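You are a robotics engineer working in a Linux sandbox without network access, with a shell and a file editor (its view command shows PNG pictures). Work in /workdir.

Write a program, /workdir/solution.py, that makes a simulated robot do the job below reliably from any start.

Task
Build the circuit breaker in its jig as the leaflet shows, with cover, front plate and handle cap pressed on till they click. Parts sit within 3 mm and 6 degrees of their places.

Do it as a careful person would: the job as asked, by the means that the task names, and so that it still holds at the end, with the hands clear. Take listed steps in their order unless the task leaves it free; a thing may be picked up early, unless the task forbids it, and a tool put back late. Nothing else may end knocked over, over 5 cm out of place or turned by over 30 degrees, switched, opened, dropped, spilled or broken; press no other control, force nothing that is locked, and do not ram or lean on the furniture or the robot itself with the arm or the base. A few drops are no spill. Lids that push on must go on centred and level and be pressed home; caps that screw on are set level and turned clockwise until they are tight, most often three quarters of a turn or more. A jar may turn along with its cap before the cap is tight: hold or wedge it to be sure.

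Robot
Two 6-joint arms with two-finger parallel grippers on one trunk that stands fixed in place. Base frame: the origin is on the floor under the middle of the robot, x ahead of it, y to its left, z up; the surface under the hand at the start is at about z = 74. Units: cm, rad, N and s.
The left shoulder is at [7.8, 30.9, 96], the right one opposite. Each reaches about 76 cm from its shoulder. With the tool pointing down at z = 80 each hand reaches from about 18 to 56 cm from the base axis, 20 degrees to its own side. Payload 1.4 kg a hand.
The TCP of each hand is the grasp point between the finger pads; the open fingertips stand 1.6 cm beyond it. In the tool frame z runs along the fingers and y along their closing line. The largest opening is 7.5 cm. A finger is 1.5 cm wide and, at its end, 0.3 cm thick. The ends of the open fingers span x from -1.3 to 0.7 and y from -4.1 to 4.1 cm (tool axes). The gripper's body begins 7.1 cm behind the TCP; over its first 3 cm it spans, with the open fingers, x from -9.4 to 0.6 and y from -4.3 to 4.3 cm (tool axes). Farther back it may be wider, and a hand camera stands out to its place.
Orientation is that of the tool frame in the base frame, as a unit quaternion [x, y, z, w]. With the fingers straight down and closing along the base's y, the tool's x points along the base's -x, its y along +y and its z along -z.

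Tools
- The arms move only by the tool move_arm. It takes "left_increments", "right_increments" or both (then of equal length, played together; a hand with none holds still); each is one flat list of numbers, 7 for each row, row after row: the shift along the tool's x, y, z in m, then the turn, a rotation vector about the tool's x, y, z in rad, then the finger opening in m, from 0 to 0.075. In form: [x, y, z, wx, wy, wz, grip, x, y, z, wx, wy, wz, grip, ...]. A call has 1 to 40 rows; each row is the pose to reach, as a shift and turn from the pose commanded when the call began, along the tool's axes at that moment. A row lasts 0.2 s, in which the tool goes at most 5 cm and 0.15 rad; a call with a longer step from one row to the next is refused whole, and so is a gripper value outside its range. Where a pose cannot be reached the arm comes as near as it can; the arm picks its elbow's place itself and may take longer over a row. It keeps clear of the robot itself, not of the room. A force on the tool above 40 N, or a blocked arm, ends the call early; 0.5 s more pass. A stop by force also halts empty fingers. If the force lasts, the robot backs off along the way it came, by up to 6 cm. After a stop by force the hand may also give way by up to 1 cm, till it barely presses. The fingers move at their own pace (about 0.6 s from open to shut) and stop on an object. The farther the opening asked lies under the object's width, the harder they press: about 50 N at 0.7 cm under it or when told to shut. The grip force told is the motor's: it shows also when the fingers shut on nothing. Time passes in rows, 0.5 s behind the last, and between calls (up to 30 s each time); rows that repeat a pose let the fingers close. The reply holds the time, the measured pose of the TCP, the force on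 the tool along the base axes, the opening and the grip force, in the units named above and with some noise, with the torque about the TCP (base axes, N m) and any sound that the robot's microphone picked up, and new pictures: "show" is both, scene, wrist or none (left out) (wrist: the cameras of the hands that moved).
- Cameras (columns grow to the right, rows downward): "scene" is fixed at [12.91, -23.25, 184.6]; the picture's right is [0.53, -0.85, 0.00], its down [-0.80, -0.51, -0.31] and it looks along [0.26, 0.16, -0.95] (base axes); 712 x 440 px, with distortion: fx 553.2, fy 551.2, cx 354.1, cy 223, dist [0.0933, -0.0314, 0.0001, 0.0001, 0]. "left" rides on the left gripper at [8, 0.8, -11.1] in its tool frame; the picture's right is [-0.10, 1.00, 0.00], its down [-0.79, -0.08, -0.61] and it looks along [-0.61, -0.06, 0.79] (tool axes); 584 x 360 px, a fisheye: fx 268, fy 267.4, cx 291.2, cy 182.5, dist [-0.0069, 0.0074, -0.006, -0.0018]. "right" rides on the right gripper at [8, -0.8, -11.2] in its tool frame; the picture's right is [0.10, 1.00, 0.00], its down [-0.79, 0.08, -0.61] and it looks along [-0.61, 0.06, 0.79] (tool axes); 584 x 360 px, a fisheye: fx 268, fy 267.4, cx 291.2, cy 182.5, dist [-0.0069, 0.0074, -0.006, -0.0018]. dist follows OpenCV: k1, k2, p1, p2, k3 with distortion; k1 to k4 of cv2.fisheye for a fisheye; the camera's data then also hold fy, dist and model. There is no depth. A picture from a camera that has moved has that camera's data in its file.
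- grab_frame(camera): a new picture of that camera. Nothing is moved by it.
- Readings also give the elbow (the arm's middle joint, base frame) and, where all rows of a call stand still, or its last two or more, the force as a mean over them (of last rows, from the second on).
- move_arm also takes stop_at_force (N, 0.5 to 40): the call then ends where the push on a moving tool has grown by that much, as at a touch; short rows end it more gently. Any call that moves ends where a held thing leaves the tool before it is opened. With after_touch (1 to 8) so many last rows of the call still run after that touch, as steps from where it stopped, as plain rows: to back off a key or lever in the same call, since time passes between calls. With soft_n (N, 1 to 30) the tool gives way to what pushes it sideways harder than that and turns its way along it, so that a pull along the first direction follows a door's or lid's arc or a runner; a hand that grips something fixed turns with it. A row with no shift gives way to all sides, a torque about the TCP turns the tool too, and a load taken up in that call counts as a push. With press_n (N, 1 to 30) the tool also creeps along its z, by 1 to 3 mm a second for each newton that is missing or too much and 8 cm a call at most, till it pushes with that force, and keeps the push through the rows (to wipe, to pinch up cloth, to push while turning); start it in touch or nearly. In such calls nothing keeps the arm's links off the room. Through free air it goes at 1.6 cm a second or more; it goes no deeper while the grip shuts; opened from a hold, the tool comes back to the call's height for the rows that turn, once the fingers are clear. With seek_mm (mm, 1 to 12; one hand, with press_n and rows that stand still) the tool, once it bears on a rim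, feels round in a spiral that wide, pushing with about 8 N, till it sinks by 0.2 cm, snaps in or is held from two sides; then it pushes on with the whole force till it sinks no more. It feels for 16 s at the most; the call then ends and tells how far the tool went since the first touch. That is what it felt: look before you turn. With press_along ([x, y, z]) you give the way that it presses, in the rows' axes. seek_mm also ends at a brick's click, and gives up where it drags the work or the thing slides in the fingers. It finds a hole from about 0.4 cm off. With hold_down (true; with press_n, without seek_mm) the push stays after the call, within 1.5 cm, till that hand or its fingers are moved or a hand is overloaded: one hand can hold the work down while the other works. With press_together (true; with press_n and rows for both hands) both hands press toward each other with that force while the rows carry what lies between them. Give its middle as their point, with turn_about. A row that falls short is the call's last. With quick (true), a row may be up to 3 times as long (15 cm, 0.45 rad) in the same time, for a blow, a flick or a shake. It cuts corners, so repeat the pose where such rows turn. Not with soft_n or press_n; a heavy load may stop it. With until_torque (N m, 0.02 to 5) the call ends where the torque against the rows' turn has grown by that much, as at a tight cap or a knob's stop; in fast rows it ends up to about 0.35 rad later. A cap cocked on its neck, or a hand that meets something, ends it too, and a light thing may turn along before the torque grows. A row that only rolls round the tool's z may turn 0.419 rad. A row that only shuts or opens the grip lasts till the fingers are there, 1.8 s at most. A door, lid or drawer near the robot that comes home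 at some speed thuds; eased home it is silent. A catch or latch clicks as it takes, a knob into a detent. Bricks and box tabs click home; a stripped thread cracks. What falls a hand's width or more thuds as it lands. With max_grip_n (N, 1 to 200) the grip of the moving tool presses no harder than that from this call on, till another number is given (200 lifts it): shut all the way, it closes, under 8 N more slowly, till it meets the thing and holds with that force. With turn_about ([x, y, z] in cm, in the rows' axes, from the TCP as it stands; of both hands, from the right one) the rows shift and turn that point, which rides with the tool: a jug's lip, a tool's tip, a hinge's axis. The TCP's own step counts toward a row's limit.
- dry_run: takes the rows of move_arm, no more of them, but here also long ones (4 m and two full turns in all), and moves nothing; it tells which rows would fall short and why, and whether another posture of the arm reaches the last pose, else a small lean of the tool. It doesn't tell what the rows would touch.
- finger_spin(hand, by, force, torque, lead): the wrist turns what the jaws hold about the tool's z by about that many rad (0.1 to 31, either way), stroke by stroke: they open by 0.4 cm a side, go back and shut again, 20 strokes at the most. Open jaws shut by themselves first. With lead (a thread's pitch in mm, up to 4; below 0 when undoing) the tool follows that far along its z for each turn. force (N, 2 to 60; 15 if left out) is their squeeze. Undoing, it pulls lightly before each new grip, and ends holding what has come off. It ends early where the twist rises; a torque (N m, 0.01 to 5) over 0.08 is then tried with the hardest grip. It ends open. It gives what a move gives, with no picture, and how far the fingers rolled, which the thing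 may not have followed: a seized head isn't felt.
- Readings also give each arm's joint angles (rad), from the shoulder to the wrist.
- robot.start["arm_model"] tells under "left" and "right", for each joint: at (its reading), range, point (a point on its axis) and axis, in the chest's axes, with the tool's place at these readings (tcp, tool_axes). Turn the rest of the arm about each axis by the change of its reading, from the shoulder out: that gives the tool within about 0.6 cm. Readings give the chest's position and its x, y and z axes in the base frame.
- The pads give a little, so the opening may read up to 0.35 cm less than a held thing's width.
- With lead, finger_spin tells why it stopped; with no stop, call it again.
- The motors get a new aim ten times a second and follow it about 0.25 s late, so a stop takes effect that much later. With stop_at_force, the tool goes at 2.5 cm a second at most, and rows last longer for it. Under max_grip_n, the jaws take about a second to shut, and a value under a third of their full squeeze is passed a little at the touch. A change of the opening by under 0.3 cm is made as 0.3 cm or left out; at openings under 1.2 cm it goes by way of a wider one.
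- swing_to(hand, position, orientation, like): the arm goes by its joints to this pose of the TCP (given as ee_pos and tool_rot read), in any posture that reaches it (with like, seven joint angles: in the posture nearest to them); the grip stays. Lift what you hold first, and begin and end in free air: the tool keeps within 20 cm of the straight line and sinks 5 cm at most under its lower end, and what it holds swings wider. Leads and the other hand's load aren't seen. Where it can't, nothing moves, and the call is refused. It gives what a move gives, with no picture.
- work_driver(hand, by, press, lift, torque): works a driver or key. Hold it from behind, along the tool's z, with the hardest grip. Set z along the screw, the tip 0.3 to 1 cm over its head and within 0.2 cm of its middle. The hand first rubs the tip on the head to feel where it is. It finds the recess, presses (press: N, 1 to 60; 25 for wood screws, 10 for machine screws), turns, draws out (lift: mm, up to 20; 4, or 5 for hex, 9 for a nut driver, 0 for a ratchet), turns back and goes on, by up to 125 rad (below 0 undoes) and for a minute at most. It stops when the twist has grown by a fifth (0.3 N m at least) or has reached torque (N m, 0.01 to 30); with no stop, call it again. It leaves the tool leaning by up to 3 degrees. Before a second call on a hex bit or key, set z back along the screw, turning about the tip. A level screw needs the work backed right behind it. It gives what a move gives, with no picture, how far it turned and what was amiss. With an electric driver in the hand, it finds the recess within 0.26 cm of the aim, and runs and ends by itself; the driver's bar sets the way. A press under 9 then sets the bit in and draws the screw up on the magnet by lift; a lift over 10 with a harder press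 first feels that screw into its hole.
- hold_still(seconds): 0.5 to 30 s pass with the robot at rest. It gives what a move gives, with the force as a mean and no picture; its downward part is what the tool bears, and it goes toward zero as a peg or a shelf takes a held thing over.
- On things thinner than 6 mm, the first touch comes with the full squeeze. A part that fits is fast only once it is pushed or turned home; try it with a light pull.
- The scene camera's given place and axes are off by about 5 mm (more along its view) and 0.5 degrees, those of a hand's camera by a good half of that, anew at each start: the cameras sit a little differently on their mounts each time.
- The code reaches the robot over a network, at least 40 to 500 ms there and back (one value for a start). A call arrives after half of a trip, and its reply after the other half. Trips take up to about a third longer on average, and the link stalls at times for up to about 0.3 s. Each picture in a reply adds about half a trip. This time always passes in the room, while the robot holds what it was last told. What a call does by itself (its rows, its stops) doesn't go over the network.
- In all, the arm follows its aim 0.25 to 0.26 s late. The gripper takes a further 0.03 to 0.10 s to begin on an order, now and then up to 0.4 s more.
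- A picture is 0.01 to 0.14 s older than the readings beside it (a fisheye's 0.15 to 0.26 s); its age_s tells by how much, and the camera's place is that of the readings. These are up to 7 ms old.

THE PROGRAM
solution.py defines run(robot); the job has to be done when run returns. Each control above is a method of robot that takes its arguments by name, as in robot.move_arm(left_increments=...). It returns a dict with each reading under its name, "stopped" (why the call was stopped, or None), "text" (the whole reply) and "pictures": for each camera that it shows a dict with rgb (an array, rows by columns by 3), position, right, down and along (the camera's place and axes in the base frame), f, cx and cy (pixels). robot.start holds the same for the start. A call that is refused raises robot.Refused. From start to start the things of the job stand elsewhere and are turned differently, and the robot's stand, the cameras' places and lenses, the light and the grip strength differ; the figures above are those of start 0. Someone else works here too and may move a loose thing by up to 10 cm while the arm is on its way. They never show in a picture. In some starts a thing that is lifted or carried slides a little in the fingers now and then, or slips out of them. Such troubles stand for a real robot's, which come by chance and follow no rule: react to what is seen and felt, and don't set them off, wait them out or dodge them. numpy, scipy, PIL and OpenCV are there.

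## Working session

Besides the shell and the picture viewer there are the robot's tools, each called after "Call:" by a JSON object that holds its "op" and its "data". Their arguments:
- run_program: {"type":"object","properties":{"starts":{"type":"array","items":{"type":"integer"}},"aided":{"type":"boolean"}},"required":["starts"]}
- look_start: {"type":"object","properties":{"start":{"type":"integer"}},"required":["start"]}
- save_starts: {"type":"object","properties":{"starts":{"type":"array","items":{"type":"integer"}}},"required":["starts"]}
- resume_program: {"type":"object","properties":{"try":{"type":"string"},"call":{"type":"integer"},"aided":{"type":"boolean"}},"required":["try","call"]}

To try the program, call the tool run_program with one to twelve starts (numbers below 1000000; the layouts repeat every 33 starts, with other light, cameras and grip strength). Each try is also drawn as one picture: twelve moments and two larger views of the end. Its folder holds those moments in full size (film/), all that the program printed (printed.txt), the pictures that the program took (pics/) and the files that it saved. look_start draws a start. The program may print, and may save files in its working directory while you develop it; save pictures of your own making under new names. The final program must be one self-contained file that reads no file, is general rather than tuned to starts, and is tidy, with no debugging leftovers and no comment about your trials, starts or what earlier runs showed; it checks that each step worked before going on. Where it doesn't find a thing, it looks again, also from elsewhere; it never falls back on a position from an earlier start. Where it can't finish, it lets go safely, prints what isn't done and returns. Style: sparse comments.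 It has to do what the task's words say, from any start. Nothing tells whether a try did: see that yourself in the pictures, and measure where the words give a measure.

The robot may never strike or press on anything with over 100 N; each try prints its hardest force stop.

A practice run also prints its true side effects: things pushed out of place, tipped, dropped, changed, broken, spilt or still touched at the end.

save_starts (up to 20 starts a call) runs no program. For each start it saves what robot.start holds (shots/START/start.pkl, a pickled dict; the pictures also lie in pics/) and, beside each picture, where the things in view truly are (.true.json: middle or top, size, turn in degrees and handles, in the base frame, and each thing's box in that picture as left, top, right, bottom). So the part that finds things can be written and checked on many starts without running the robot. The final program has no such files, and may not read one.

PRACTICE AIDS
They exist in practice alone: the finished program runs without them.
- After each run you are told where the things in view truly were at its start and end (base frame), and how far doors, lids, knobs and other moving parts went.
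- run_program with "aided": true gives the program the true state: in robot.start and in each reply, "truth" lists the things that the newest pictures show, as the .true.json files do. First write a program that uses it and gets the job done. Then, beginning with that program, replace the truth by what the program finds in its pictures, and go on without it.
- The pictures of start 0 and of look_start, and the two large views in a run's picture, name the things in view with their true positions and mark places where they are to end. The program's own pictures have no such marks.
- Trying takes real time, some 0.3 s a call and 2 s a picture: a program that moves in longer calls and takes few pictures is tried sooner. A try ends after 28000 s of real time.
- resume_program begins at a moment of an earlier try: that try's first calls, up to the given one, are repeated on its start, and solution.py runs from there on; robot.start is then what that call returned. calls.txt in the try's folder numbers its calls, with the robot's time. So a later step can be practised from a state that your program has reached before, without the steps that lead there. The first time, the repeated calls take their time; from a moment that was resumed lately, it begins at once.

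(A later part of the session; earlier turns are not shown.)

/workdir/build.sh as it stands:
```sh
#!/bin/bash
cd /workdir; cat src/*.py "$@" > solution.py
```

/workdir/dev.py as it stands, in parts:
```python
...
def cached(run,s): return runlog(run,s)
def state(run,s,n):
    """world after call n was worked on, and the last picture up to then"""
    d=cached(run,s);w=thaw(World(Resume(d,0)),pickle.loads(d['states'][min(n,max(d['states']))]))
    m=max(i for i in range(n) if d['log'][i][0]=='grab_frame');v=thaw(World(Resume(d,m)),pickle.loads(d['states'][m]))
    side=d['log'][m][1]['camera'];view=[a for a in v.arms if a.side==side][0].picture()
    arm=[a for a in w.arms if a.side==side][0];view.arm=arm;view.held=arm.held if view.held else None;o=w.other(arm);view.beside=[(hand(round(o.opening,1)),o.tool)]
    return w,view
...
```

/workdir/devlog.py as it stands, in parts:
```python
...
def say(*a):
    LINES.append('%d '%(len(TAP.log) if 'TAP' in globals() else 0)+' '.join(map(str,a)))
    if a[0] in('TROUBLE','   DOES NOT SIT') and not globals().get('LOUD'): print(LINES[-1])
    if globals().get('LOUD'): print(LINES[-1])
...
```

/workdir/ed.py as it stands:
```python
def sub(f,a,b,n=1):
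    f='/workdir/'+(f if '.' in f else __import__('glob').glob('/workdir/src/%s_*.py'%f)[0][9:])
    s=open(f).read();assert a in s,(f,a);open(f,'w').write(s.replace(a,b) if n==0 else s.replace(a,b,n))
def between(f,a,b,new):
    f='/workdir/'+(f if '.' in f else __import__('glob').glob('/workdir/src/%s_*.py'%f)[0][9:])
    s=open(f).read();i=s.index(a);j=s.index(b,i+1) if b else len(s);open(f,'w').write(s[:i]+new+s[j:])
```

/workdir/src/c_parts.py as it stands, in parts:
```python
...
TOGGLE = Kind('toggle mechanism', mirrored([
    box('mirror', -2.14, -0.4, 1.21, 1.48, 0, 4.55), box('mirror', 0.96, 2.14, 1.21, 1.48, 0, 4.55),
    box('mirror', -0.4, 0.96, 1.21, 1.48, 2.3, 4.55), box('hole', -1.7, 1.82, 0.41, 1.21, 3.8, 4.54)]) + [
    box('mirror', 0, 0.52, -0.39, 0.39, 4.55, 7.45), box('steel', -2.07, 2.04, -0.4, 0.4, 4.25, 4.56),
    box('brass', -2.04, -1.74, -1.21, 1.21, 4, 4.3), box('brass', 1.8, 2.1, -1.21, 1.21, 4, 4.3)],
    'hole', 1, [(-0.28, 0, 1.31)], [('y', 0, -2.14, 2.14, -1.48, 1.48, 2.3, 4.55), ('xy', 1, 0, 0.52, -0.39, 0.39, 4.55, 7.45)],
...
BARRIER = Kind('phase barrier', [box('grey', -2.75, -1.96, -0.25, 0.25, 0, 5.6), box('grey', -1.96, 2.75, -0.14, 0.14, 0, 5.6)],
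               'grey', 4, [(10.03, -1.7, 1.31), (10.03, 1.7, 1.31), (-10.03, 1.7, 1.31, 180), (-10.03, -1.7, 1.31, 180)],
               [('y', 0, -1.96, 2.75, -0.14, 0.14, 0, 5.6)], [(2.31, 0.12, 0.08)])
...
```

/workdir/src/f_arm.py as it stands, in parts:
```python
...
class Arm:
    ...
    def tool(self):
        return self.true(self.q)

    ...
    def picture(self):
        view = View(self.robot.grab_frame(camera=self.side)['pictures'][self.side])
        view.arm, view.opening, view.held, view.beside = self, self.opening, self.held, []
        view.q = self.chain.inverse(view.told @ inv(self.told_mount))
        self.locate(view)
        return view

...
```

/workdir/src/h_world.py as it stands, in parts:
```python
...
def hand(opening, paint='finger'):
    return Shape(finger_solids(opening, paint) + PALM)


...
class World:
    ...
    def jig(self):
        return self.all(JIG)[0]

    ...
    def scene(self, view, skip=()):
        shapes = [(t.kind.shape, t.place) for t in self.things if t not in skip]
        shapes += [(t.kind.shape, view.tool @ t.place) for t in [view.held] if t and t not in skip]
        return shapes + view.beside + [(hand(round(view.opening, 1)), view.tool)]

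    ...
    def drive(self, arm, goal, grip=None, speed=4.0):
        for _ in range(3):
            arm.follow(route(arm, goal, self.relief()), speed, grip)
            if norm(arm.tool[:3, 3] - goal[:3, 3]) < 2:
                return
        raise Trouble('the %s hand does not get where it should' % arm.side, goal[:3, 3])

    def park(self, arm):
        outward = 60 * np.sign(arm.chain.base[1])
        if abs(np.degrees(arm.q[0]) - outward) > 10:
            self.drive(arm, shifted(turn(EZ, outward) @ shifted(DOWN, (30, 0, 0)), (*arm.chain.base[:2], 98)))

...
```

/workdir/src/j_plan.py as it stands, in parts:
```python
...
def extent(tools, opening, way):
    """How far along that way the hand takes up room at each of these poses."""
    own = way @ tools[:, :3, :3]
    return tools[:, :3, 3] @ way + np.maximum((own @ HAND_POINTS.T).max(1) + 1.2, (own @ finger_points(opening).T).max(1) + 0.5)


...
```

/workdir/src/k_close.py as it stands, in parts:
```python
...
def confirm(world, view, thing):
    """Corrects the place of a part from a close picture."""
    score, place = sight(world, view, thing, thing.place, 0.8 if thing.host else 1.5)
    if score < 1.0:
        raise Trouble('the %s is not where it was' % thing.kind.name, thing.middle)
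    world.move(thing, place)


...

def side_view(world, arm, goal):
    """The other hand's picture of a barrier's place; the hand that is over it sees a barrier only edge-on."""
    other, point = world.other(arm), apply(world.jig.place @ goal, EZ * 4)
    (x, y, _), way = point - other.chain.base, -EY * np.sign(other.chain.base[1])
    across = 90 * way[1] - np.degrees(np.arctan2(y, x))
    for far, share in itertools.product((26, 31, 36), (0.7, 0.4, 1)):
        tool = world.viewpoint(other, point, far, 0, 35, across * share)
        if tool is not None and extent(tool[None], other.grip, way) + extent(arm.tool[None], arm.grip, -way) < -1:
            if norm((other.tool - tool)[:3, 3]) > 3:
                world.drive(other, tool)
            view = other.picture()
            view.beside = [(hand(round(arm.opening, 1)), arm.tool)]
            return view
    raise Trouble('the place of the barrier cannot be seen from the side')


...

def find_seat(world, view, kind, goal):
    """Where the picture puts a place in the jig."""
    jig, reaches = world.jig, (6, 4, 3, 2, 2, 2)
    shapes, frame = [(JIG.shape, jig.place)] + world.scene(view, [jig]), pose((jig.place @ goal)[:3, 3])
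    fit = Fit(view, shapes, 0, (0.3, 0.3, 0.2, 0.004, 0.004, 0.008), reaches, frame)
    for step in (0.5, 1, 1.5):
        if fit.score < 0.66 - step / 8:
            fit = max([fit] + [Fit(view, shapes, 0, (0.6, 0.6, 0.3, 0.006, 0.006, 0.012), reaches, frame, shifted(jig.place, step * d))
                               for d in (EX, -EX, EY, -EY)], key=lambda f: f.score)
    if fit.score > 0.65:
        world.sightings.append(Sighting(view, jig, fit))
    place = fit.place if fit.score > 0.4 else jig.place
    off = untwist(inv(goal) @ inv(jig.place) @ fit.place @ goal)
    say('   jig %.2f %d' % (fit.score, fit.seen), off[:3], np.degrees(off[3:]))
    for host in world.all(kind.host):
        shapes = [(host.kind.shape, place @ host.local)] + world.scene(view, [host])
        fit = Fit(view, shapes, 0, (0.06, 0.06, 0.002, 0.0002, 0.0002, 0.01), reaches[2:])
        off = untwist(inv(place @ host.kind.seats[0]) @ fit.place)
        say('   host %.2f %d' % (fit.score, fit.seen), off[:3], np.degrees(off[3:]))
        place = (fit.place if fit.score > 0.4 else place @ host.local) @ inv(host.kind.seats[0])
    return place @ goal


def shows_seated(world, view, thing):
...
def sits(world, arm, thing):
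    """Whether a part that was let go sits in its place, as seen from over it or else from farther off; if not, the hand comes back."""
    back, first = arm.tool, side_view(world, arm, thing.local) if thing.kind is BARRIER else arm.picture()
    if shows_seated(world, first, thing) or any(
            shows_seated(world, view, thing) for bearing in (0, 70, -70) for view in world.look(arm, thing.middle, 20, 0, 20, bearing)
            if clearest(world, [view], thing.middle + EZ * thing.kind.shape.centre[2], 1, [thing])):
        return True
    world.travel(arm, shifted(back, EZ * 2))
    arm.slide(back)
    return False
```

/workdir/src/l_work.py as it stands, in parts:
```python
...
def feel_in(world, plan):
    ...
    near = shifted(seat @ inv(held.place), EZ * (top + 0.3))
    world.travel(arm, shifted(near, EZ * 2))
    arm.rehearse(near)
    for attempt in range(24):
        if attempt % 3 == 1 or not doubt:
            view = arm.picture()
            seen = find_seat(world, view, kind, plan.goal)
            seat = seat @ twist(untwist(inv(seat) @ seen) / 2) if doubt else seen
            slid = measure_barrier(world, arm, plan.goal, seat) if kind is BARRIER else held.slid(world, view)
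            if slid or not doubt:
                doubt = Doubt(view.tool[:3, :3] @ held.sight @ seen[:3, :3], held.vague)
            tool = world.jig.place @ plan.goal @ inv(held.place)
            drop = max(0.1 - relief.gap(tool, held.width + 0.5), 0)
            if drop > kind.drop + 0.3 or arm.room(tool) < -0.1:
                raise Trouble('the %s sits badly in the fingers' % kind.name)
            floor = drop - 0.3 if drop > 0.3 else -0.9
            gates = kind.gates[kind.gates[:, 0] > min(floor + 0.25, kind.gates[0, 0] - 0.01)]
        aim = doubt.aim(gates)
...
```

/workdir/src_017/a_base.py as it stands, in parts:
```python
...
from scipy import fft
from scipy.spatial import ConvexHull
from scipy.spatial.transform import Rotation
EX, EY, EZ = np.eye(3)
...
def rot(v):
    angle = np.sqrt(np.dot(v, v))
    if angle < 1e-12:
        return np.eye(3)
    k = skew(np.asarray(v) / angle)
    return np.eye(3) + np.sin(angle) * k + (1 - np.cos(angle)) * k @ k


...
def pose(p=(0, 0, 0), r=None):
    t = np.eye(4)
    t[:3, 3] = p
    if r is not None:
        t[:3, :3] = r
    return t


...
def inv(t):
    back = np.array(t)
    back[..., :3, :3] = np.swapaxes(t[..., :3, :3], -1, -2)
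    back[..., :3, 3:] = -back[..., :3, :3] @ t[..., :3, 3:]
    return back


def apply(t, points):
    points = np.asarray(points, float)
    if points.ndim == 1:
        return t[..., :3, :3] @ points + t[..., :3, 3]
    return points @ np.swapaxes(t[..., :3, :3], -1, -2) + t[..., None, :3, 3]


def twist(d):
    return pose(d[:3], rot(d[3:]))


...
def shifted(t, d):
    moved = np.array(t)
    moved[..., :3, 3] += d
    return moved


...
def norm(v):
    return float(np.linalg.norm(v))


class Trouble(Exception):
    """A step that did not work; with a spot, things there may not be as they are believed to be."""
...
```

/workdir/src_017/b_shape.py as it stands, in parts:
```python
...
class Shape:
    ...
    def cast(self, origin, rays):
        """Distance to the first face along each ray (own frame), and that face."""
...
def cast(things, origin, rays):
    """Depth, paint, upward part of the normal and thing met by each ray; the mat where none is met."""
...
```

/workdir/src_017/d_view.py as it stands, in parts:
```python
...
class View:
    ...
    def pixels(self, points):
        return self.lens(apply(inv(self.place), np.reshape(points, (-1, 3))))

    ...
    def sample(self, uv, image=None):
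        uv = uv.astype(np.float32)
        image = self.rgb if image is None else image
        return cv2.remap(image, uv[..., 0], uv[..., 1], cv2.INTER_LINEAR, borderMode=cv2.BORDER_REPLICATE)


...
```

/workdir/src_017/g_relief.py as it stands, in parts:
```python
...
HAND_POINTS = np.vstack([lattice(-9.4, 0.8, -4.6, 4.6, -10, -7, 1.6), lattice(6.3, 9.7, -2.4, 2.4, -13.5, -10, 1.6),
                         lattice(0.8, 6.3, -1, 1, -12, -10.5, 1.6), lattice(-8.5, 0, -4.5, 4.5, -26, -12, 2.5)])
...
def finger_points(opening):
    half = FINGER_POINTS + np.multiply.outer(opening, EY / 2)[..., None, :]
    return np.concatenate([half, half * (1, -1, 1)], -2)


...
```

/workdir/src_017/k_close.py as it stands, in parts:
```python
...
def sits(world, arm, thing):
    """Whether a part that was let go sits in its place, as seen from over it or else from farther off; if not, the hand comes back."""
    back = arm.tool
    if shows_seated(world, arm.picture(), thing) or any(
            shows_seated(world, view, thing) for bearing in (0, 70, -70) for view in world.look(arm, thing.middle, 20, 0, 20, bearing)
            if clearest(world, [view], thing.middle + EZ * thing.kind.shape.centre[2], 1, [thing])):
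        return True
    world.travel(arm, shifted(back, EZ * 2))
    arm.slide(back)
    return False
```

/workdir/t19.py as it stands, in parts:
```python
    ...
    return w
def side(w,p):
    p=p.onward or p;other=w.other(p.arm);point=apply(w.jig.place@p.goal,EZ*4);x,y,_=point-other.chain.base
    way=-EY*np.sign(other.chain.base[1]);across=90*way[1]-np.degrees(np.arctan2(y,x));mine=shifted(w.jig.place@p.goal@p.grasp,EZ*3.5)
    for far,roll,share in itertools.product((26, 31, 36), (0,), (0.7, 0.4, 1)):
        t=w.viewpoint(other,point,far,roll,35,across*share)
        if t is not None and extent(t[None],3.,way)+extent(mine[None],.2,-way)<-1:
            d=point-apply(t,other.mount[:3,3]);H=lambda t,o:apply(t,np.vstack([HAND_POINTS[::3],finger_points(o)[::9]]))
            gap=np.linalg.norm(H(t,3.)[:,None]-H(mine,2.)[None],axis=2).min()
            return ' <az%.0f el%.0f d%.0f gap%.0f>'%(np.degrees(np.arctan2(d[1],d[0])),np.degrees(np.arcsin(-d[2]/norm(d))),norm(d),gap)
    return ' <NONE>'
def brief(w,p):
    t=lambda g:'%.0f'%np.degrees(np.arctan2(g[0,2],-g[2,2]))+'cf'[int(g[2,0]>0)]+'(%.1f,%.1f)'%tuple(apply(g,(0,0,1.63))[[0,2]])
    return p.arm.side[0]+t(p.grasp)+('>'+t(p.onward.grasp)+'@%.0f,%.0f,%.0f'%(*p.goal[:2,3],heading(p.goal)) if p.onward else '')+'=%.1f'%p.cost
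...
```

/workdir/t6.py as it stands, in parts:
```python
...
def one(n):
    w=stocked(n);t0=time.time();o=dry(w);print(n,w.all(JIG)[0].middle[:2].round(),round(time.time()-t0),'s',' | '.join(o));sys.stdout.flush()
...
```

```bash
cd /workdir && rm -rf src_018 && cp -r src src_018 && python3 - <<'E'
from ed import *
between('k','def side_view(','def find_seat(','''def side_viewpoint(world, arm, tool, goal):
    """From where the other hand sees a barrier's place, well clear of this one."""
    other, point = world.other(arm), apply(world.jig.place @ goal, EZ * 4)
    (x, y, _), way = point - other.chain.base, -EY * np.sign(other.chain.base[1])
    across, taken = 90 * way[1] - np.degrees(np.arctan2(y, x)), extent(tool[None], arm.grip, -way)
    for clear, far, share in itertools.product((8, 5), (26, 31, 36, 41), (0.7, 0.4, 1)):
        viewpoint = world.viewpoint(other, point, far, 0, 35, across * share)
        if viewpoint is not None and extent(viewpoint[None], other.grip, way) + taken < -clear:
            return viewpoint
    raise Trouble('the place of the barrier cannot be seen from the side')


def side_view(world, arm, goal):
    """The other hand's picture of a barrier's place; the hand that is over it sees a barrier only edge-on."""
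    other, viewpoint = world.other(arm), side_viewpoint(world, arm, arm.tool, goal)
    if norm((other.tool - viewpoint)[:3, 3]) > 2:
        world.drive(other, viewpoint)
    view = other.picture()
    view.beside = [(hand(round(arm.opening, 1)), arm.tool)]
    return view


def find_square(view, place, hidden, reach=1.5, cell=0.05):
    """A barrier shows as a plain square, whatever lies behind it. Gives (score, its shift and turn in its own plane)."""
    shape, eye, slack, found = BARRIER.shape, view.place[:3, 3], int(reach / cell), []
    middle = place @ pose(shape.centre)
    face = 0.14 * np.sign(apply(inv(middle), eye)[1])
    wide, high = np.rint(np.ptp(shape.points, axis=0)[::2] / cell).astype(int) + 1
    x, z = np.meshgrid(*[(np.arange(n + 2 * slack) - (n - 1) / 2 - slack) * cell for n in (wide, high)])
    sides, ends, inner = np.zeros((3, high, wide), np.float32)
    sides[:, [0, -1]], ends[[0, -1]], inner[5:-5, 5:-5] = 1, 1, -0.06
    for angle in np.radians(np.arange(-14, 14.1, 0.5)):
        points = apply(middle @ twist(np.r_[0, face, 0, 0, angle, 0]), np.stack([x, 0 * x, z], -1))
        rays = (points - eye)[::4, ::4]
        far = np.linalg.norm(rays, axis=2)
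        clear = cast(hidden, eye, (rays / far[..., None]).reshape(-1, 3))[0].reshape(far.shape) > far - 0.1
        clear = cv2.resize(cv2.erode(clear.astype(np.float32), np.ones((5, 5))), x.shape[::-1])
        if not (clear[np.hypot(x, z) < 2] > 0.5).any():
            continue
        seen = np.log(view.sample(view.pixels(points).reshape(*x.shape, 2)) + 15)
        dz, dx = (np.linalg.norm(d, axis=2) / cell for d in np.gradient(seen, axis=(0, 1)))
        unlike = np.linalg.norm(seen - np.median(seen[(np.hypot(x, z) < 2) & (clear > 0.5)], axis=0), axis=2)
        total = sum(cv2.matchTemplate(np.float32(np.tanh(m) * clear), t, cv2.TM_CCORR)
                    for m, t in ((dx / 0.8, sides), (dz / 0.8, ends), (np.maximum(unlike / 0.2 - 1, 0), inner)))
        row, col = np.unravel_index(total.argmax(), total.shape)
        length = ((sides + ends) * clear[row:row + high, col:col + wide]).sum()
        shift = rot(EY * angle) @ (np.array([col - slack, 0, row - slack]) * cell)
        found.append((total.max(), total.max() / max(length, 100), np.r_[shift, 0, angle, 0]))
    return max(found, key=lambda f: f[0], default=(0, 0, np.zeros(6)))[1:]


def measure_barrier(world, arm, goal, seat):
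    """Corrects the place of a barrier in the fingers by how it stands over its seat. Gives whether that was much."""
    view, middle = side_view(world, arm, goal), pose(BARRIER.shape.centre)
    place = find_seat(world, view, BARRIER, goal) @ inv(seat) @ arm.tool @ arm.held.place
    score, change = find_square(view, place, world.scene(view))
    say('   side %.2f' % score, change[:3], np.degrees(change[3:]))
    if score > 0.4:
        arm.held.local = arm.held.local @ middle @ twist(change) @ inv(middle)
    return score > 0.4 and norm(change * (1, 1, 0.5, 0, 2.8, 0)) > 0.25


def barrier_sits(world, arm, thing):
    view = side_view(world, arm, thing.local)
    score, off = find_square(view, find_seat(world, view, BARRIER, thing.local), world.scene(view, [thing]))
    say('   side sits %.2f' % score, off[:3], np.degrees(off[3:]))
    return score > 0.35 and norm(off[:3]) < 0.35 and abs(off[4]) < 0.09


''')
sub('k',"""    back, first = arm.tool, side_view(world, arm, thing.local) if thing.kind is BARRIER else arm.picture()
    if shows_seated(world, first, thing) or any(""","""    back = arm.tool
    if (barrier_sits(world, arm, thing) if thing.kind is BARRIER else shows_seated(world, arm.picture(), thing)) or any(""")
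sub('k',"    if score < 1.0:\n        raise Trouble('the %s is not where","    if score < (0.7 if thing.kind in (BARRIER, TOGGLE) else 1.0):\n        raise Trouble('the %s is not where")
between('t19.py','def side(w,p)','def brief','''def side(w,p):
    p=p.onward or p;other=w.other(p.arm);point=apply(w.jig.place@p.goal,EZ*4);mine=shifted(w.jig.place@p.goal@p.grasp,EZ*3.5);p.arm.grip=0;other.grip=3
    try: t=side_viewpoint(w,p.arm,mine,p.goal)
    except Trouble: return ' <NONE>'
    d=point-apply(t,other.mount[:3,3]);H=lambda t,o:apply(t,np.vstack([HAND_POINTS[::3],finger_points(o)[::9]]))
    gap=np.linalg.norm(H(t,3.)[:,None]-H(mine,2.)[None],axis=2).min()
    return ' <az%.0f el%.0f d%.0f gap%.0f>'%(np.degrees(np.arctan2(d[1],d[0])),np.degrees(np.arcsin(-d[2]/norm(d))),norm(d),gap)
''')
E
python3 t19.py
```

```text
45 -5 l40c(-0.8,3.7)=4.7 <az90 el27 d31 gap8> | l35c(-0.8,3.3)=3.3 <az90 el27 d31 gap8> | l0c(0.4,3.5)=0.6 <az90 el37 d41 gap13> | l-10c(-0.2,3.5)=0.7 <az90 el37 d41 gap13> 7s
45 -15 r35c(-0.8,3.3)=3.1 <az-90 el17 d31 gap10> | r40c(-0.8,3.7)=4.0 <az-90 el17 d31 gap10> | l-10f(1.0,3.5)=1.9 <az90 el37 d36 gap9> | l-20f(-0.8,4.1)=2.0 <NONE> 5s
50 -10 l-50f(1.6,2.1)>40c(-0.8,3.7)@38,7,90=8.3 <az-90 el7 d31 gap13> | l-50f(1.6,2.1)>40c(-0.8,3.7)@38,7,90=8.3 <az-90 el7 d31 gap13> | l-20c(-0.2,3.5)=1.3 <az90 el37 d36 gap9> | l-30c(-0.2,3.7)=2.2 <az90 el37 d36 gap9> 17s
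40 -20 r20c(-0.2,3.5)=1.2 <az-90 el27 d36 gap12> | r20c(-0.8,3.5)=1.8 <az-90 el27 d36 gap12> | l-20f(-0.8,4.1)=1.9 <NONE> | r0c(0.4,3.5)=0.5 <az-83 el37 d41 gap13> | l-20f(-0.8,4.1)=1.9 <NONE> 13s
50 -20 r35c(-0.8,3.3)=3.3 <az-90 el7 d36 gap17> | r40c(-0.8,3.7)=4.6 <az-90 el7 d31 gap13> | l-30f(1.6,3.3)=3.9 <az69 el37 d41 gap11> | l-45f(1.6,2.7)=7.3 <NONE> 6s
45 -10 r45c(-0.8,4.9)=5.8 <az-90 el27 d36 gap13> | l40c(-1.4,4.1)=7.3 <az90 el27 d31 gap8> | l-10c(-0.2,3.5)=0.8 <az90 el37 d36 gap9> | l-20c(-0.2,3.5)=1.3 <az90 el37 d36 gap9> 11s
40 -10 r40c(-0.2,3.7)=3.5 <az-90 el37 d41 gap14> | l35c(-0.8,3.3)=3.6 <az71 el37 d41 gap11> | l0c(0.4,3.5)=0.6 <az90 el37 d36 gap9> | l-10c(-0.2,3.5)=0.8 <az90 el37 d36 gap9> 6s
55 -5 l-45f(1.6,2.1)>40c(-1.4,4.1)@38,7,90=9.3 <az-73 el27 d41 gap15> | l-45c(2.2,2.7)>45c(-1.4,4.9)@30,0,90=10.7 <az-72 el27 d41 gap15> | l-20c(-0.2,3.5)=1.7 <az90 el37 d41 gap13> | l-20c(2.2,3.3)=4.3 <NONE> 10s
56.5 -6 l-40f(1.6,2.1)>45c(-1.4,4.9)@38,7,90=9.8 <az-73 el17 d36 gap13> | l-45c(2.2,2.7)>45c(-1.4,4.7)@30,0,90=12.2 <az-72 el17 d36 gap13> | l-20c(-0.2,3.5)=4.7 <az90 el37 d36 gap9> | r-10c(-0.2,3.5)=0.7 <az-90 el37 d41 gap13> | it cannot be taken hold of where it lies 8s
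40 -15 r30c(-0.2,3.7)=2.1 <az-90 el27 d36 gap12> | r35c(-0.2,3.9)=2.7 <az-90 el37 d41 gap13> | l-10f(-0.8,3.7)=1.0 <az90 el37 d36 gap9> | l-20f(-1.4,4.1)=1.4 <NONE> 6s
40 -5 l35c(-0.8,3.3)=2.9 <az90 el37 d36 gap9> | l30c(-0.2,3.7)=2.1 <az90 el37 d36 gap9> | l0c(0.4,3.5)=0.6 <az90 el37 d41 gap13> | l0c(0.4,3.5)=0.6 <az90 el37 d41 gap13> 6s
50 -5 l-50f(1.6,2.1)>40c(-0.8,3.7)@38,7,90=8.3 <az-90 el7 d31 gap13> | l45c(-0.8,4.9)=6.2 <az71 el37 d41 gap11> | l-10c(-0.2,3.5)=0.7 <az90 el37 d41 gap13> | l-20c(-0.2,3.5)=1.2 <az90 el37 d36 gap9> 12s
50 -15 r45c(-0.8,4.9)=5.9 <az-90 el7 d31 gap13> | l-50f(1.6,2.1)>40c(-0.8,3.7)@38,7,90=8.3 <az-90 el7 d31 gap13> | l-35c(-0.8,3.9)=2.8 <az90 el37 d36 gap9> | l-30f(1.6,3.3)=3.4 <az69 el37 d41 gap11> 9s
```

```bash
cd /workdir && python3 - <<'E'
from ed import *
between('k','def side_viewpoint(','def find_square(','''def side_viewpoint(world, arm, tool, goal):
    """From where the other hand sees a barrier's place, well clear of this one."""
    other, point = world.other(arm), apply(world.jig.place @ goal, EZ * 4)
    (x, y, _), way = point - other.chain.base, -EY * np.sign(other.chain.base[1])
    across, taken = 90 * way[1] - np.degrees(np.arctan2(y, x)), cKDTree(apply(tool, HAND_POINTS))
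    for far, lean, share in itertools.product((26, 31, 36, 41), (35, 25), (0.7, 0.4, 1, 0.2)):
        t = world.viewpoint(other, point, far, 0, lean, across * share)
        if t is not None and extent(t[None], other.grip, way) + extent(tool[None], arm.grip, -way) < 0:
            if taken.query(apply(t, np.vstack([HAND_POINTS, finger_points(other.grip)])))[0].min() > 8:
                return t


def side_view(world, arm, goal):
    """The other hand's picture of a barrier's place, if it gets one; the hand that is over it sees a barrier only edge-on."""
    other, viewpoint = world.other(arm), side_viewpoint(world, arm, arm.tool, goal)
    if viewpoint is None:
        world.park(other)
        return None
    if norm((other.tool - viewpoint)[:3, 3]) > 2:
        world.drive(other, viewpoint)
    view = other.picture()
    view.beside = [(hand(round(arm.opening, 1)), arm.tool)]
    return view


''')
sub('a','from scipy.spatial import ConvexHull','from scipy.spatial import ConvexHull, cKDTree')
sub('t19.py',"""    try: t=side_viewpoint(w,p.arm,mine,p.goal)
    except Trouble: return ' <NONE>'""","""    t=side_viewpoint(w,p.arm,mine,p.goal)
    if t is None: return ' <NONE>'""")
E
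python3 t19.py | sed 's/[lr]-\?[0-9]*[cf]([^)]*)//g'
```

```text
45 -5 =4.7 <az71 el37 d41 gap10> | =3.3 <az72 el37 d41 gap11> | =0.6 <az62 el37 d36 gap9> | =0.7 <az75 el37 d41 gap13> 7s
45 -15 =3.1 <az-90 el17 d31 gap10> | =4.0 <az-90 el17 d31 gap10> | =1.9 <az72 el37 d41 gap11> | =2.0 <NONE> 5s
50 -10 >40c(-0.8,3.7)@38,7,90=8.3 <az-90 el7 d26 gap8> | >40c(-0.8,3.7)@38,7,90=8.3 <az-90 el7 d26 gap8> | =1.3 <az73 el37 d41 gap11> | =2.2 <az71 el37 d41 gap10> 16s
40 -20 =1.2 <az-90 el27 d36 gap12> | =1.8 <az-90 el27 d36 gap12> | =1.9 <NONE> | =0.5 <az-83 el37 d41 gap13> | =1.9 <NONE> 13s
50 -20 =3.3 <az-90 el7 d36 gap17> | =4.6 <az-90 el7 d31 gap13> | =3.9 <az69 el37 d41 gap11> | =7.3 <az67 el37 d36 gap9> 5s
45 -10 =5.8 <az-90 el27 d31 gap8> | =7.3 <az90 el27 d31 gap8> | =0.8 <az74 el37 d41 gap13> | =1.3 <az73 el37 d41 gap11> 11s
40 -10 =3.5 <az-90 el37 d36 gap10> | =3.6 <az71 el37 d41 gap11> | =0.6 <az61 el37 d36 gap9> | =0.8 <az48 el37 d41 gap11> 6s
55 -5 >40c(-1.4,4.1)@38,7,90=9.3 <az-73 el17 d31 gap9> | >45c(-1.4,4.9)@30,0,90=10.7 <az-72 el27 d36 gap11> | =1.7 <az73 el37 d41 gap11> | =4.3 <NONE> 10s
56.5 -6 >45c(-1.4,4.9)@38,7,90=9.8 <az-73 el17 d31 gap9> | >45c(-1.4,4.7)@30,0,90=12.2 <az-72 el17 d31 gap9> | =4.7 <az73 el37 d41 gap11> | =0.7 <az-76 el37 d41 gap12> | it cannot be taken hold of where it lies 8s
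40 -15 =2.1 <az-90 el27 d36 gap12> | =2.7 <az-76 el37 d41 gap12> | =1.0 <NONE> | =1.4 <NONE> 6s
40 -5 =2.9 <az90 el37 d36 gap9> | =2.1 <az72 el37 d41 gap10> | =0.6 <az77 el37 d41 gap13> | =0.6 <az76 el37 d41 gap13> 6s
50 -5 >40c(-0.8,3.7)@38,7,90=8.3 <az-90 el7 d26 gap8> | =6.2 <az71 el37 d41 gap11> | =0.7 <az74 el37 d41 gap13> | =1.2 <az73 el37 d41 gap11> 12s
50 -15 =5.9 <az-90 el7 d31 gap13> | >40c(-0.8,3.7)@38,7,90=8.3 <az-90 el7 d26 gap8> | =2.8 <az71 el37 d41 gap10> | =3.4 <az90 el47 d36 gap8> 9s
```

```bash
cd /workdir && python3 - <<'E'
from ed import *
sub('k','''def measure_barrier(world, arm, goal, seat):
    """Corrects the place of a barrier in the fingers by how it stands over its seat. Gives whether that was much."""
    view, middle = side_view(world, arm, goal), pose(BARRIER.shape.centre)
''','''def measure_barrier(world, arm, view, goal, seat):
    """Corrects the place of a barrier in the fingers by how it stands over its seat. Gives whether that was much."""
    middle = pose(BARRIER.shape.centre)
''')
sub('k','''def barrier_sits(world, arm, thing):
    view = side_view(world, arm, thing.local)
''','''def barrier_sits(world, view, thing):
''')
sub('k',"""    back = arm.tool
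    if (barrier_sits(world, arm, thing) if thing.kind is BARRIER else shows_seated(world, arm.picture(), thing)) or any(""","""    back, side = arm.tool, thing.kind is BARRIER and side_view(world, arm, thing.local)
    if (barrier_sits(world, side, thing) if side else shows_seated(world, arm.picture(), thing)) or any(""")
sub('l',"""            slid = measure_barrier(world, arm, plan.goal, seat) if kind is BARRIER else held.slid(world, view)
""","""            side = kind is BARRIER and side_view(world, arm, plan.goal)
            slid = measure_barrier(world, arm, side, plan.goal, seat) if side else held.slid(world, view)
""")
E
grep -E "^(3[0-9]|4[0-9]) " runs/018_start9/say.txt | cut -c1-200; ./py <<'E'
d=cached(18,9)
for n in (37,38,39,40):
    name,kw,r=d['log'][n-1]
    print(n,name,{k:(np.reshape(v,(-1,7))[-1].round(4),len(v)//7) if isinstance(v,list) else v for k,v in kw.items()},r.get('stopped'),r.get('left_ee_pos'),r.get('left_wrist_force'),r.get('left_opening'))
E
```

```text
36    rehearsed [ 0.21 -0.07  0.07]
37    sight 0.42+0.86 [0.12 0.11 0.13] -0.5
38    at [-0.06 -0.02  0.04] [-0.01  0.01 -0.12] [-0.4  0.1  0.4]
39    HEARD None stopped in row 1 (left hand): the force on the tool passed its limit at 40 N (the readings are from after the stop); the commanded pose is now the measured one
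39    grip 0.18 of 0.28
40    held 0.56 [-0.01 -0.02 -0.05] [ 0.03  0.01 -0.04] bias 0.10
42 DROPPED at [52.5  18.75 74.  ]
48    still there? fixed contact [60.62  4.47 75.66] 1.68
48    still there? fixed contact [38.99 12.2  75.66] 1.37
48    still there? splitter pack [43.61 19.72 75.97] 1.80
48    still there? fixed contact [59.97 34.69 75.66] 1.58
48    still there? toggle mechanism [51.93  9.34 77.72] 1.34
48    looked again; missing []
48 [('phase barrier', array([52.06, 23.79, 76.75]), np.float64(90.0))]
48 MARK phase barrier 0
48 phase barrier [10.03 -1.7   1.31] phas [47. 29.] Ly45/45=4.6
37 grab_frame {'camera': 'left'} None None None None
38 move_arm {'left_increments': (array([0.  , 0.  , 0.06, 0.  , 0.  , 0.01, 0.02]), 17)} None [41.05, 29.3, 79.16] [-0.4, 0.1, 0.4] 2.52
39 move_arm {'left_increments': (array([0., 0., 0., 0., 0., 0., 0.]), 2)} stopped in row 1 (left hand): the force on the tool passed its limit at 40 N (the readings are from after the stop); the commanded pose is now the measured one [41.19, 29.37, 79.22] [1.5, -0.1, 0.2] 0.18
40 grab_frame {'camera': 'left'} None None None None
```

```bash
cd /workdir && ./py <<'E'
for s,n in ((13,68),(13,107),(2,65)):
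    w,v=state(18,s,n);t=w.things[-1];t.local=min(BARRIER.seats,key=lambda g:norm((g-t.local)[:2,3]))
    print(barrier_sits(w,v,t))
for s,n in ((13,57),(2,96)):
    w,v=state(18,s,n);a=w.other(v.arm);goal=min(BARRIER.seats,key=lambda g:norm((w.jig.place@g-a.tool@a.held.place)[:2,3]))
    print(measure_barrier(w,a,v,goal,w.jig.place@goal))
E
./build.sh devlog.py && python3 -c "import solution" && echo ok
```

```text
0    jig 0.75 632 [-0.16 -0.18 -0.17] [ 0.21  0.17 -0.01]
0    side sits 0.66 [ 0.05  0.   -0.1 ] [0. 1. 0.]
True
0    jig 0.65 740 [-0.08 -0.27 -0.12] [ 0.2   0.   -0.16]
0    side sits 0.69 [0.05 0.   0.05] [0.  2.5 0. ]
True
0    jig 0.74 365 [ 0.12 -0.26 -0.1 ] [ 0.29  0.06 -0.  ]
0    side sits 0.45 [0.01 0.   0.1 ] [0.  3.5 0. ]
True
0    jig 0.77 632 [-0.15 -0.31 -0.16] [ 0.27  0.14 -0.24]
0    side 0.88 [-0.35  0.    0.  ] [0. 0. 0.]
True
0    jig 0.73 352 [-0.29 -0.42 -0.16] [-0.01  0.07  0.07]
0    side 0.01 [-1.69  0.   -1.28] [0. 8. 0.]
False
ok
```

Call:
{"op": "run_program", "data": {"starts": [4,11,12,28]}}

```text
start 4: the program ran to its end; ended at 1498 s after 574 calls; force stops 1, the hardest at 40 N; side effects: none; picture: runs/019_start4/film.png
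truly, at the start (base frame, cm): fixed contact middle [32.7, 38.0, 75.7], turned 149.0 degrees; splitter pack middle [58.4, 6.3, 76.0], turned 155.0 degrees; trip unit middle [59.2, -4.9, 76.2], turned -78.0 degrees; fixed contact middle [59.3, 14.7, 75.7], turned 8.0 degrees; splitter pack middle [45.6, 38.3, 76.0], turned 177.0 degrees; trip unit middle [49.9, -28.2, 76.2], turned 28.0 degrees; fixed contact middle [57.0, 39.4, 75.7], turned -152.0 degrees; splitter pack middle [45.9, 5.8, 76.0], turned 0.0 degrees; trip unit middle [50.1, -21.0, 76.2], turned 156.0 degrees; contact crossbar middle [33.7, 21.0, 75.3], turned -8.0 degrees; toggle mechanism middle [44.6, 13.6, 77.8], turned 72.0 degrees; alarm switch middle [53.7, -44.8, 75.1], turned 144.0 degrees; shunt release middle [57.9, -30.4, 75.1], turned 60.0 degrees; phase barrier middle [41.1, 29.0, 77.3], turned 0.0 degrees; phase barrier middle [43.7, 29.0, 77.3], turned 0.0 degrees; phase barrier middle [46.3, 29.0, 77.3], turned 0.0 degrees
truly, at the end (base frame, cm): fixed contact middle [50.2, -5.0, 77.0], turned -90.0 degrees; trip unit middle [39.6, -8.3, 77.5], turned -90.0 degrees; fixed contact middle [50.2, -8.4, 77.0], turned -89.0 degrees; trip unit middle [39.6, -5.0, 77.5], turned -90.0 degrees; fixed contact middle [50.2, -1.6, 77.0], turned -89.0 degrees; trip unit middle [39.6, -1.6, 77.5], turned -91.0 degrees; phase barrier middle [35.0, -6.7, 78.0], turned 90.0 degrees; phase barrier middle [55.1, -3.3, 78.0], turned -90.0 degrees; phase barrier middle [55.1, -6.7, 78.0], turned -90.0 degrees; vented cover middle [45.0, -5.0, 79.3], turned -90.0 degrees; front plate middle [45.0, -5.0, 81.1], turned -90.0 degrees; handle cap middle [45.0, -5.0, 83.1], turned -90.0 degrees
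504 TROUBLE the phase barrier slipped out of the fingers
552 TROUBLE no phase barrier is to be seen
573 TROUBLE it cannot be taken hold of where it lies
573 TROUBLE it cannot be taken hold of where it lies
573 TROUBLE it cannot be taken hold of where it lies
573 TROUBLE it cannot be taken hold of where it lies
573 TROUBLE it cannot be taken hold of where it lies
573 TROUBLE it cannot be taken hold of where it lies
573 TROUBLE it cannot be taken hold of where it lies
Stopped: it cannot be taken hold of where it lies. Not fitted: phase barrier.
calls 574 pictures 159 real 1606 cpu 138

start 11: the program ran to its end; ended at 1252 s after 558 calls; force stops 0; side effects: mccb works is still touched; picture: runs/019_start11/film.png
truly, at the start (base frame, cm): fixed contact middle [60.7, 0.3, 75.7], turned -38.0 degrees; splitter pack middle [68.1, 1.3, 76.0], turned 155.0 degrees; trip unit middle [33.7, -32.5, 76.2], turned -180.0 degrees; fixed contact middle [62.9, 9.3, 75.7], turned 116.0 degrees; splitter pack middle [46.4, 24.0, 76.0], turned -163.0 degrees; trip unit middle [59.3, -35.2, 76.2], turned -60.0 degrees; fixed contact middle [39.5, -2.8, 75.7], turned -79.0 degrees; splitter pack middle [61.3, -18.8, 76.0], turned -84.0 degrees; trip unit middle [46.9, -49.6, 76.2], turned -150.0 degrees; contact crossbar middle [50.7, -3.4, 75.3], turned 26.0 degrees; toggle mechanism middle [36.0, -21.1, 77.8], turned -160.0 degrees; alarm switch middle [50.4, -56.9, 75.1], turned -2.0 degrees; shunt release middle [64.4, -28.0, 75.1], turned 20.0 degrees; phase barrier middle [46.1, 14.0, 77.3], turned 0.0 degrees; phase barrier middle [48.7, 14.0, 77.3], turned 0.0 degrees; phase barrier middle [51.3, 14.0, 77.3], turned 0.0 degrees
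truly, at the end (base frame, cm): fixed contact middle [55.2, -23.3, 77.0], turned -90.0 degrees; splitter pack middle [54.7, -23.4, 77.8], turned -90.0 degrees; trip unit middle [44.5, -20.0, 77.5], turned -90.0 degrees; fixed contact middle [55.2, -16.6, 77.0], turned -90.0 degrees; splitter pack middle [54.7, -16.6, 77.8], turned -90.0 degrees; trip unit middle [44.5, -23.4, 77.5], turned -90.0 degrees; fixed contact middle [55.2, -20.0, 77.0], turned -90.0 degrees; splitter pack middle [54.8, -20.0, 77.8], turned -90.0 degrees; trip unit middle [44.5, -16.5, 77.5], turned -90.0 degrees; contact crossbar middle [50.2, -19.6, 77.7], turned -90.0 degrees; toggle mechanism middle [38.8, -8.7, 83.6], turned -17.0 degrees; alarm switch middle [50.4, -56.9, 75.1], turned -2.0 degrees; shunt release middle [64.4, -28.0, 75.1], turned 20.0 degrees; phase barrier middle [46.1, 14.0, 77.3], turned 0.0 degrees; phase barrier middle [48.7, 14.0, 77.3], turned 0.0 degrees; phase barrier middle [51.3, 14.0, 77.3], turned 0.0 degrees
75 TROUBLE the fixed contact sits badly in the fingers
167 TROUBLE the fingers missed the splitter pack
323    DOES NOT SIT
338    DOES NOT SIT
361 TROUBLE the right hand does not get where it should
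366 TROUBLE the right hand does not get where it should
383 TROUBLE the toggle mechanism is not where it was
447 TROUBLE the toggle mechanism does not go in
495 TROUBLE the toggle mechanism does not go in
543 TROUBLE the toggle mechanism does not go in
546 TROUBLE the right hand does not get where it should
Stopped: the right hand does not get where it should. Not fitted: toggle mechanism, cover, alarm switch, shunt release, front plate, handle cap, phase barrier, phase barrier, phase barrier, phase barrier.
While clearing away: the right hand does not get where it should
While clearing away: the right hand does not get where it should
While clearing away: the right hand does not get where it should
While clearing away: the right hand does not get where it should
calls 558 pictures 146 real 1550 cpu 106

start 12: the program ran to its end; ended at 1231 s after 545 calls; force stops 0; side effects: none; picture: runs/019_start12/film.png
truly, at the start (base frame, cm): fixed contact middle [27.9, 12.9, 75.7], turned 95.0 degrees; splitter pack middle [37.6, 13.1, 76.0], turned -11.0 degrees; trip unit middle [50.9, -24.5, 76.2], turned -9.0 degrees; fixed contact middle [52.2, 25.7, 75.7], turned 62.0 degrees; splitter pack middle [24.8, -4.5, 76.0], turned -11.0 degrees; trip unit middle [42.6, -29.2, 76.2], turned 152.0 degrees; fixed contact middle [45.2, 8.0, 75.7], turned -120.0 degrees; splitter pack middle [53.1, 5.9, 76.0], turned 104.0 degrees; trip unit middle [38.2, -52.5, 76.2], turned 102.0 degrees; contact crossbar middle [30.9, 3.8, 75.3], turned -1.0 degrees; toggle mechanism middle [47.0, 32.8, 77.8], turned 152.0 degrees; alarm switch middle [51.7, -33.1, 75.1], turned 21.0 degrees; shunt release middle [55.3, -40.4, 75.1], turned -115.0 degrees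; phase barrier middle [36.1, 24.0, 77.3], turned 0.0 degrees; phase barrier middle [38.7, 24.0, 77.3], turned 0.0 degrees; phase barrier middle [41.3, 24.0, 77.3], turned 0.0 degrees
truly, at the end (base frame, cm): fixed contact middle [45.2, -13.4, 77.0], turned -90.0 degrees; splitter pack middle [41.4, 4.8, 76.0], turned 122.0 degrees; trip unit middle [34.5, -10.0, 77.5], turned -90.0 degrees; fixed contact middle [45.2, -6.6, 77.0], turned -90.0 degrees; trip unit middle [34.6, -6.7, 77.5], turned -90.0 degrees; fixed contact middle [45.2, -10.1, 77.0], turned -90.0 degrees; trip unit middle [34.6, -13.5, 77.5], turned -90.0 degrees; toggle mechanism middle [39.7, -10.1, 79.0], turned -90.0 degrees; phase barrier middle [36.1, 24.0, 77.3], turned 0.0 degrees; phase barrier middle [38.7, 24.0, 77.3], turned 0.0 degrees; phase barrier middle [41.3, 24.0, 77.3], turned 0.0 degrees; phase barrier middle [43.9, 24.0, 77.3], turned 0.0 degrees; vented cover middle [40.0, -10.0, 79.3], turned -90.0 degrees; front plate middle [40.0, -10.0, 81.1], turned -90.0 degrees; handle cap middle [24.1, 24.9, 74.7], turned -81.0 degrees
156 TROUBLE the splitter pack does not go in
167 TROUBLE something stands next to the splitter pack
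200 TROUBLE the spot for the splitter pack is not free
222 TROUBLE the spot for the splitter pack is not free
232 TROUBLE the spot for the splitter pack is not free
494 TROUBLE the front plate does not go in
522 TROUBLE the left hand does not get where it should
529 TROUBLE the left hand does not get where it should
532 TROUBLE the left hand does not get where it should
535 TROUBLE the left hand does not get where it should
538 TROUBLE the left hand does not get where it should
541 TROUBLE the left hand does not get where it should
544 TROUBLE the left hand does not get where it should
Stopped: the left hand does not get where it should. Not fitted: handle cap, phase barrier, phase barrier, phase barrier, phase barrier.
calls 545 pictures 137 real 1490 cpu 82

start 28: the program ran to its end; ended at 1633 s after 670 calls; force stops 0; side effects: none; picture: runs/019_start28/film.png
truly, at the start (base frame, cm): fixed contact middle [35.9, -13.8, 75.7], turned -106.0 degrees; splitter pack middle [48.4, 16.9, 76.0], turned -99.0 degrees; trip unit middle [57.0, -23.1, 76.2], turned 138.0 degrees; fixed contact middle [35.6, 3.5, 75.7], turned 108.0 degrees; splitter pack middle [35.4, 17.6, 76.0], turned 119.0 degrees; trip unit middle [60.0, -49.4, 76.2], turned 106.0 degrees; fixed contact middle [53.1, 37.6, 75.7], turned 134.0 degrees; splitter pack middle [61.7, 23.8, 76.0], turned 47.0 degrees; trip unit middle [64.8, -6.4, 76.2], turned -5.0 degrees; contact crossbar middle [51.3, 6.1, 75.3], turned -173.0 degrees; toggle mechanism middle [60.4, 4.4, 77.8], turned -178.0 degrees; alarm switch middle [58.6, -43.2, 75.1], turned 37.0 degrees; shunt release middle [63.8, -22.8, 75.1], turned -140.0 degrees; phase barrier middle [46.1, 24.0, 77.3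], turned 0.0 degrees; phase barrier middle [48.7, 24.0, 77.3], turned 0.0 degrees; phase barrier middle [51.3, 24.0, 77.3], turned 0.0 degrees
truly, at the end (base frame, cm): fixed contact middle [55.2, -9.9, 77.0], turned -90.0 degrees; trip unit middle [44.6, -9.9, 77.5], turned -90.0 degrees; fixed contact middle [55.1, -6.6, 77.0], turned -91.0 degrees; trip unit middle [44.5, -6.6, 77.5], turned -90.0 degrees; fixed contact middle [55.2, -13.4, 77.0], turned -90.0 degrees; trip unit middle [44.5, -13.4, 77.5], turned -90.0 degrees; toggle mechanism middle [49.7, -9.9, 79.0], turned -89.0 degrees; phase barrier middle [60.1, -11.6, 78.0], turned -90.0 degrees; phase barrier middle [60.1, -8.2, 78.0], turned -90.0 degrees; phase barrier middle [40.0, -8.3, 78.0], turned 90.0 degrees; phase barrier middle [40.0, -11.7, 78.0], turned 90.0 degrees; vented cover middle [50.0, -10.0, 79.3], turned -90.0 degrees; front plate middle [50.0, -10.0, 81.1], turned -90.0 degrees; handle cap middle [49.9, -9.9, 83.1], turned 90.0 degrees
89 TROUBLE the fixed contact sits badly in the fingers
The circuit breaker is built.
calls 670 pictures 167 real 1809 cpu 125
```

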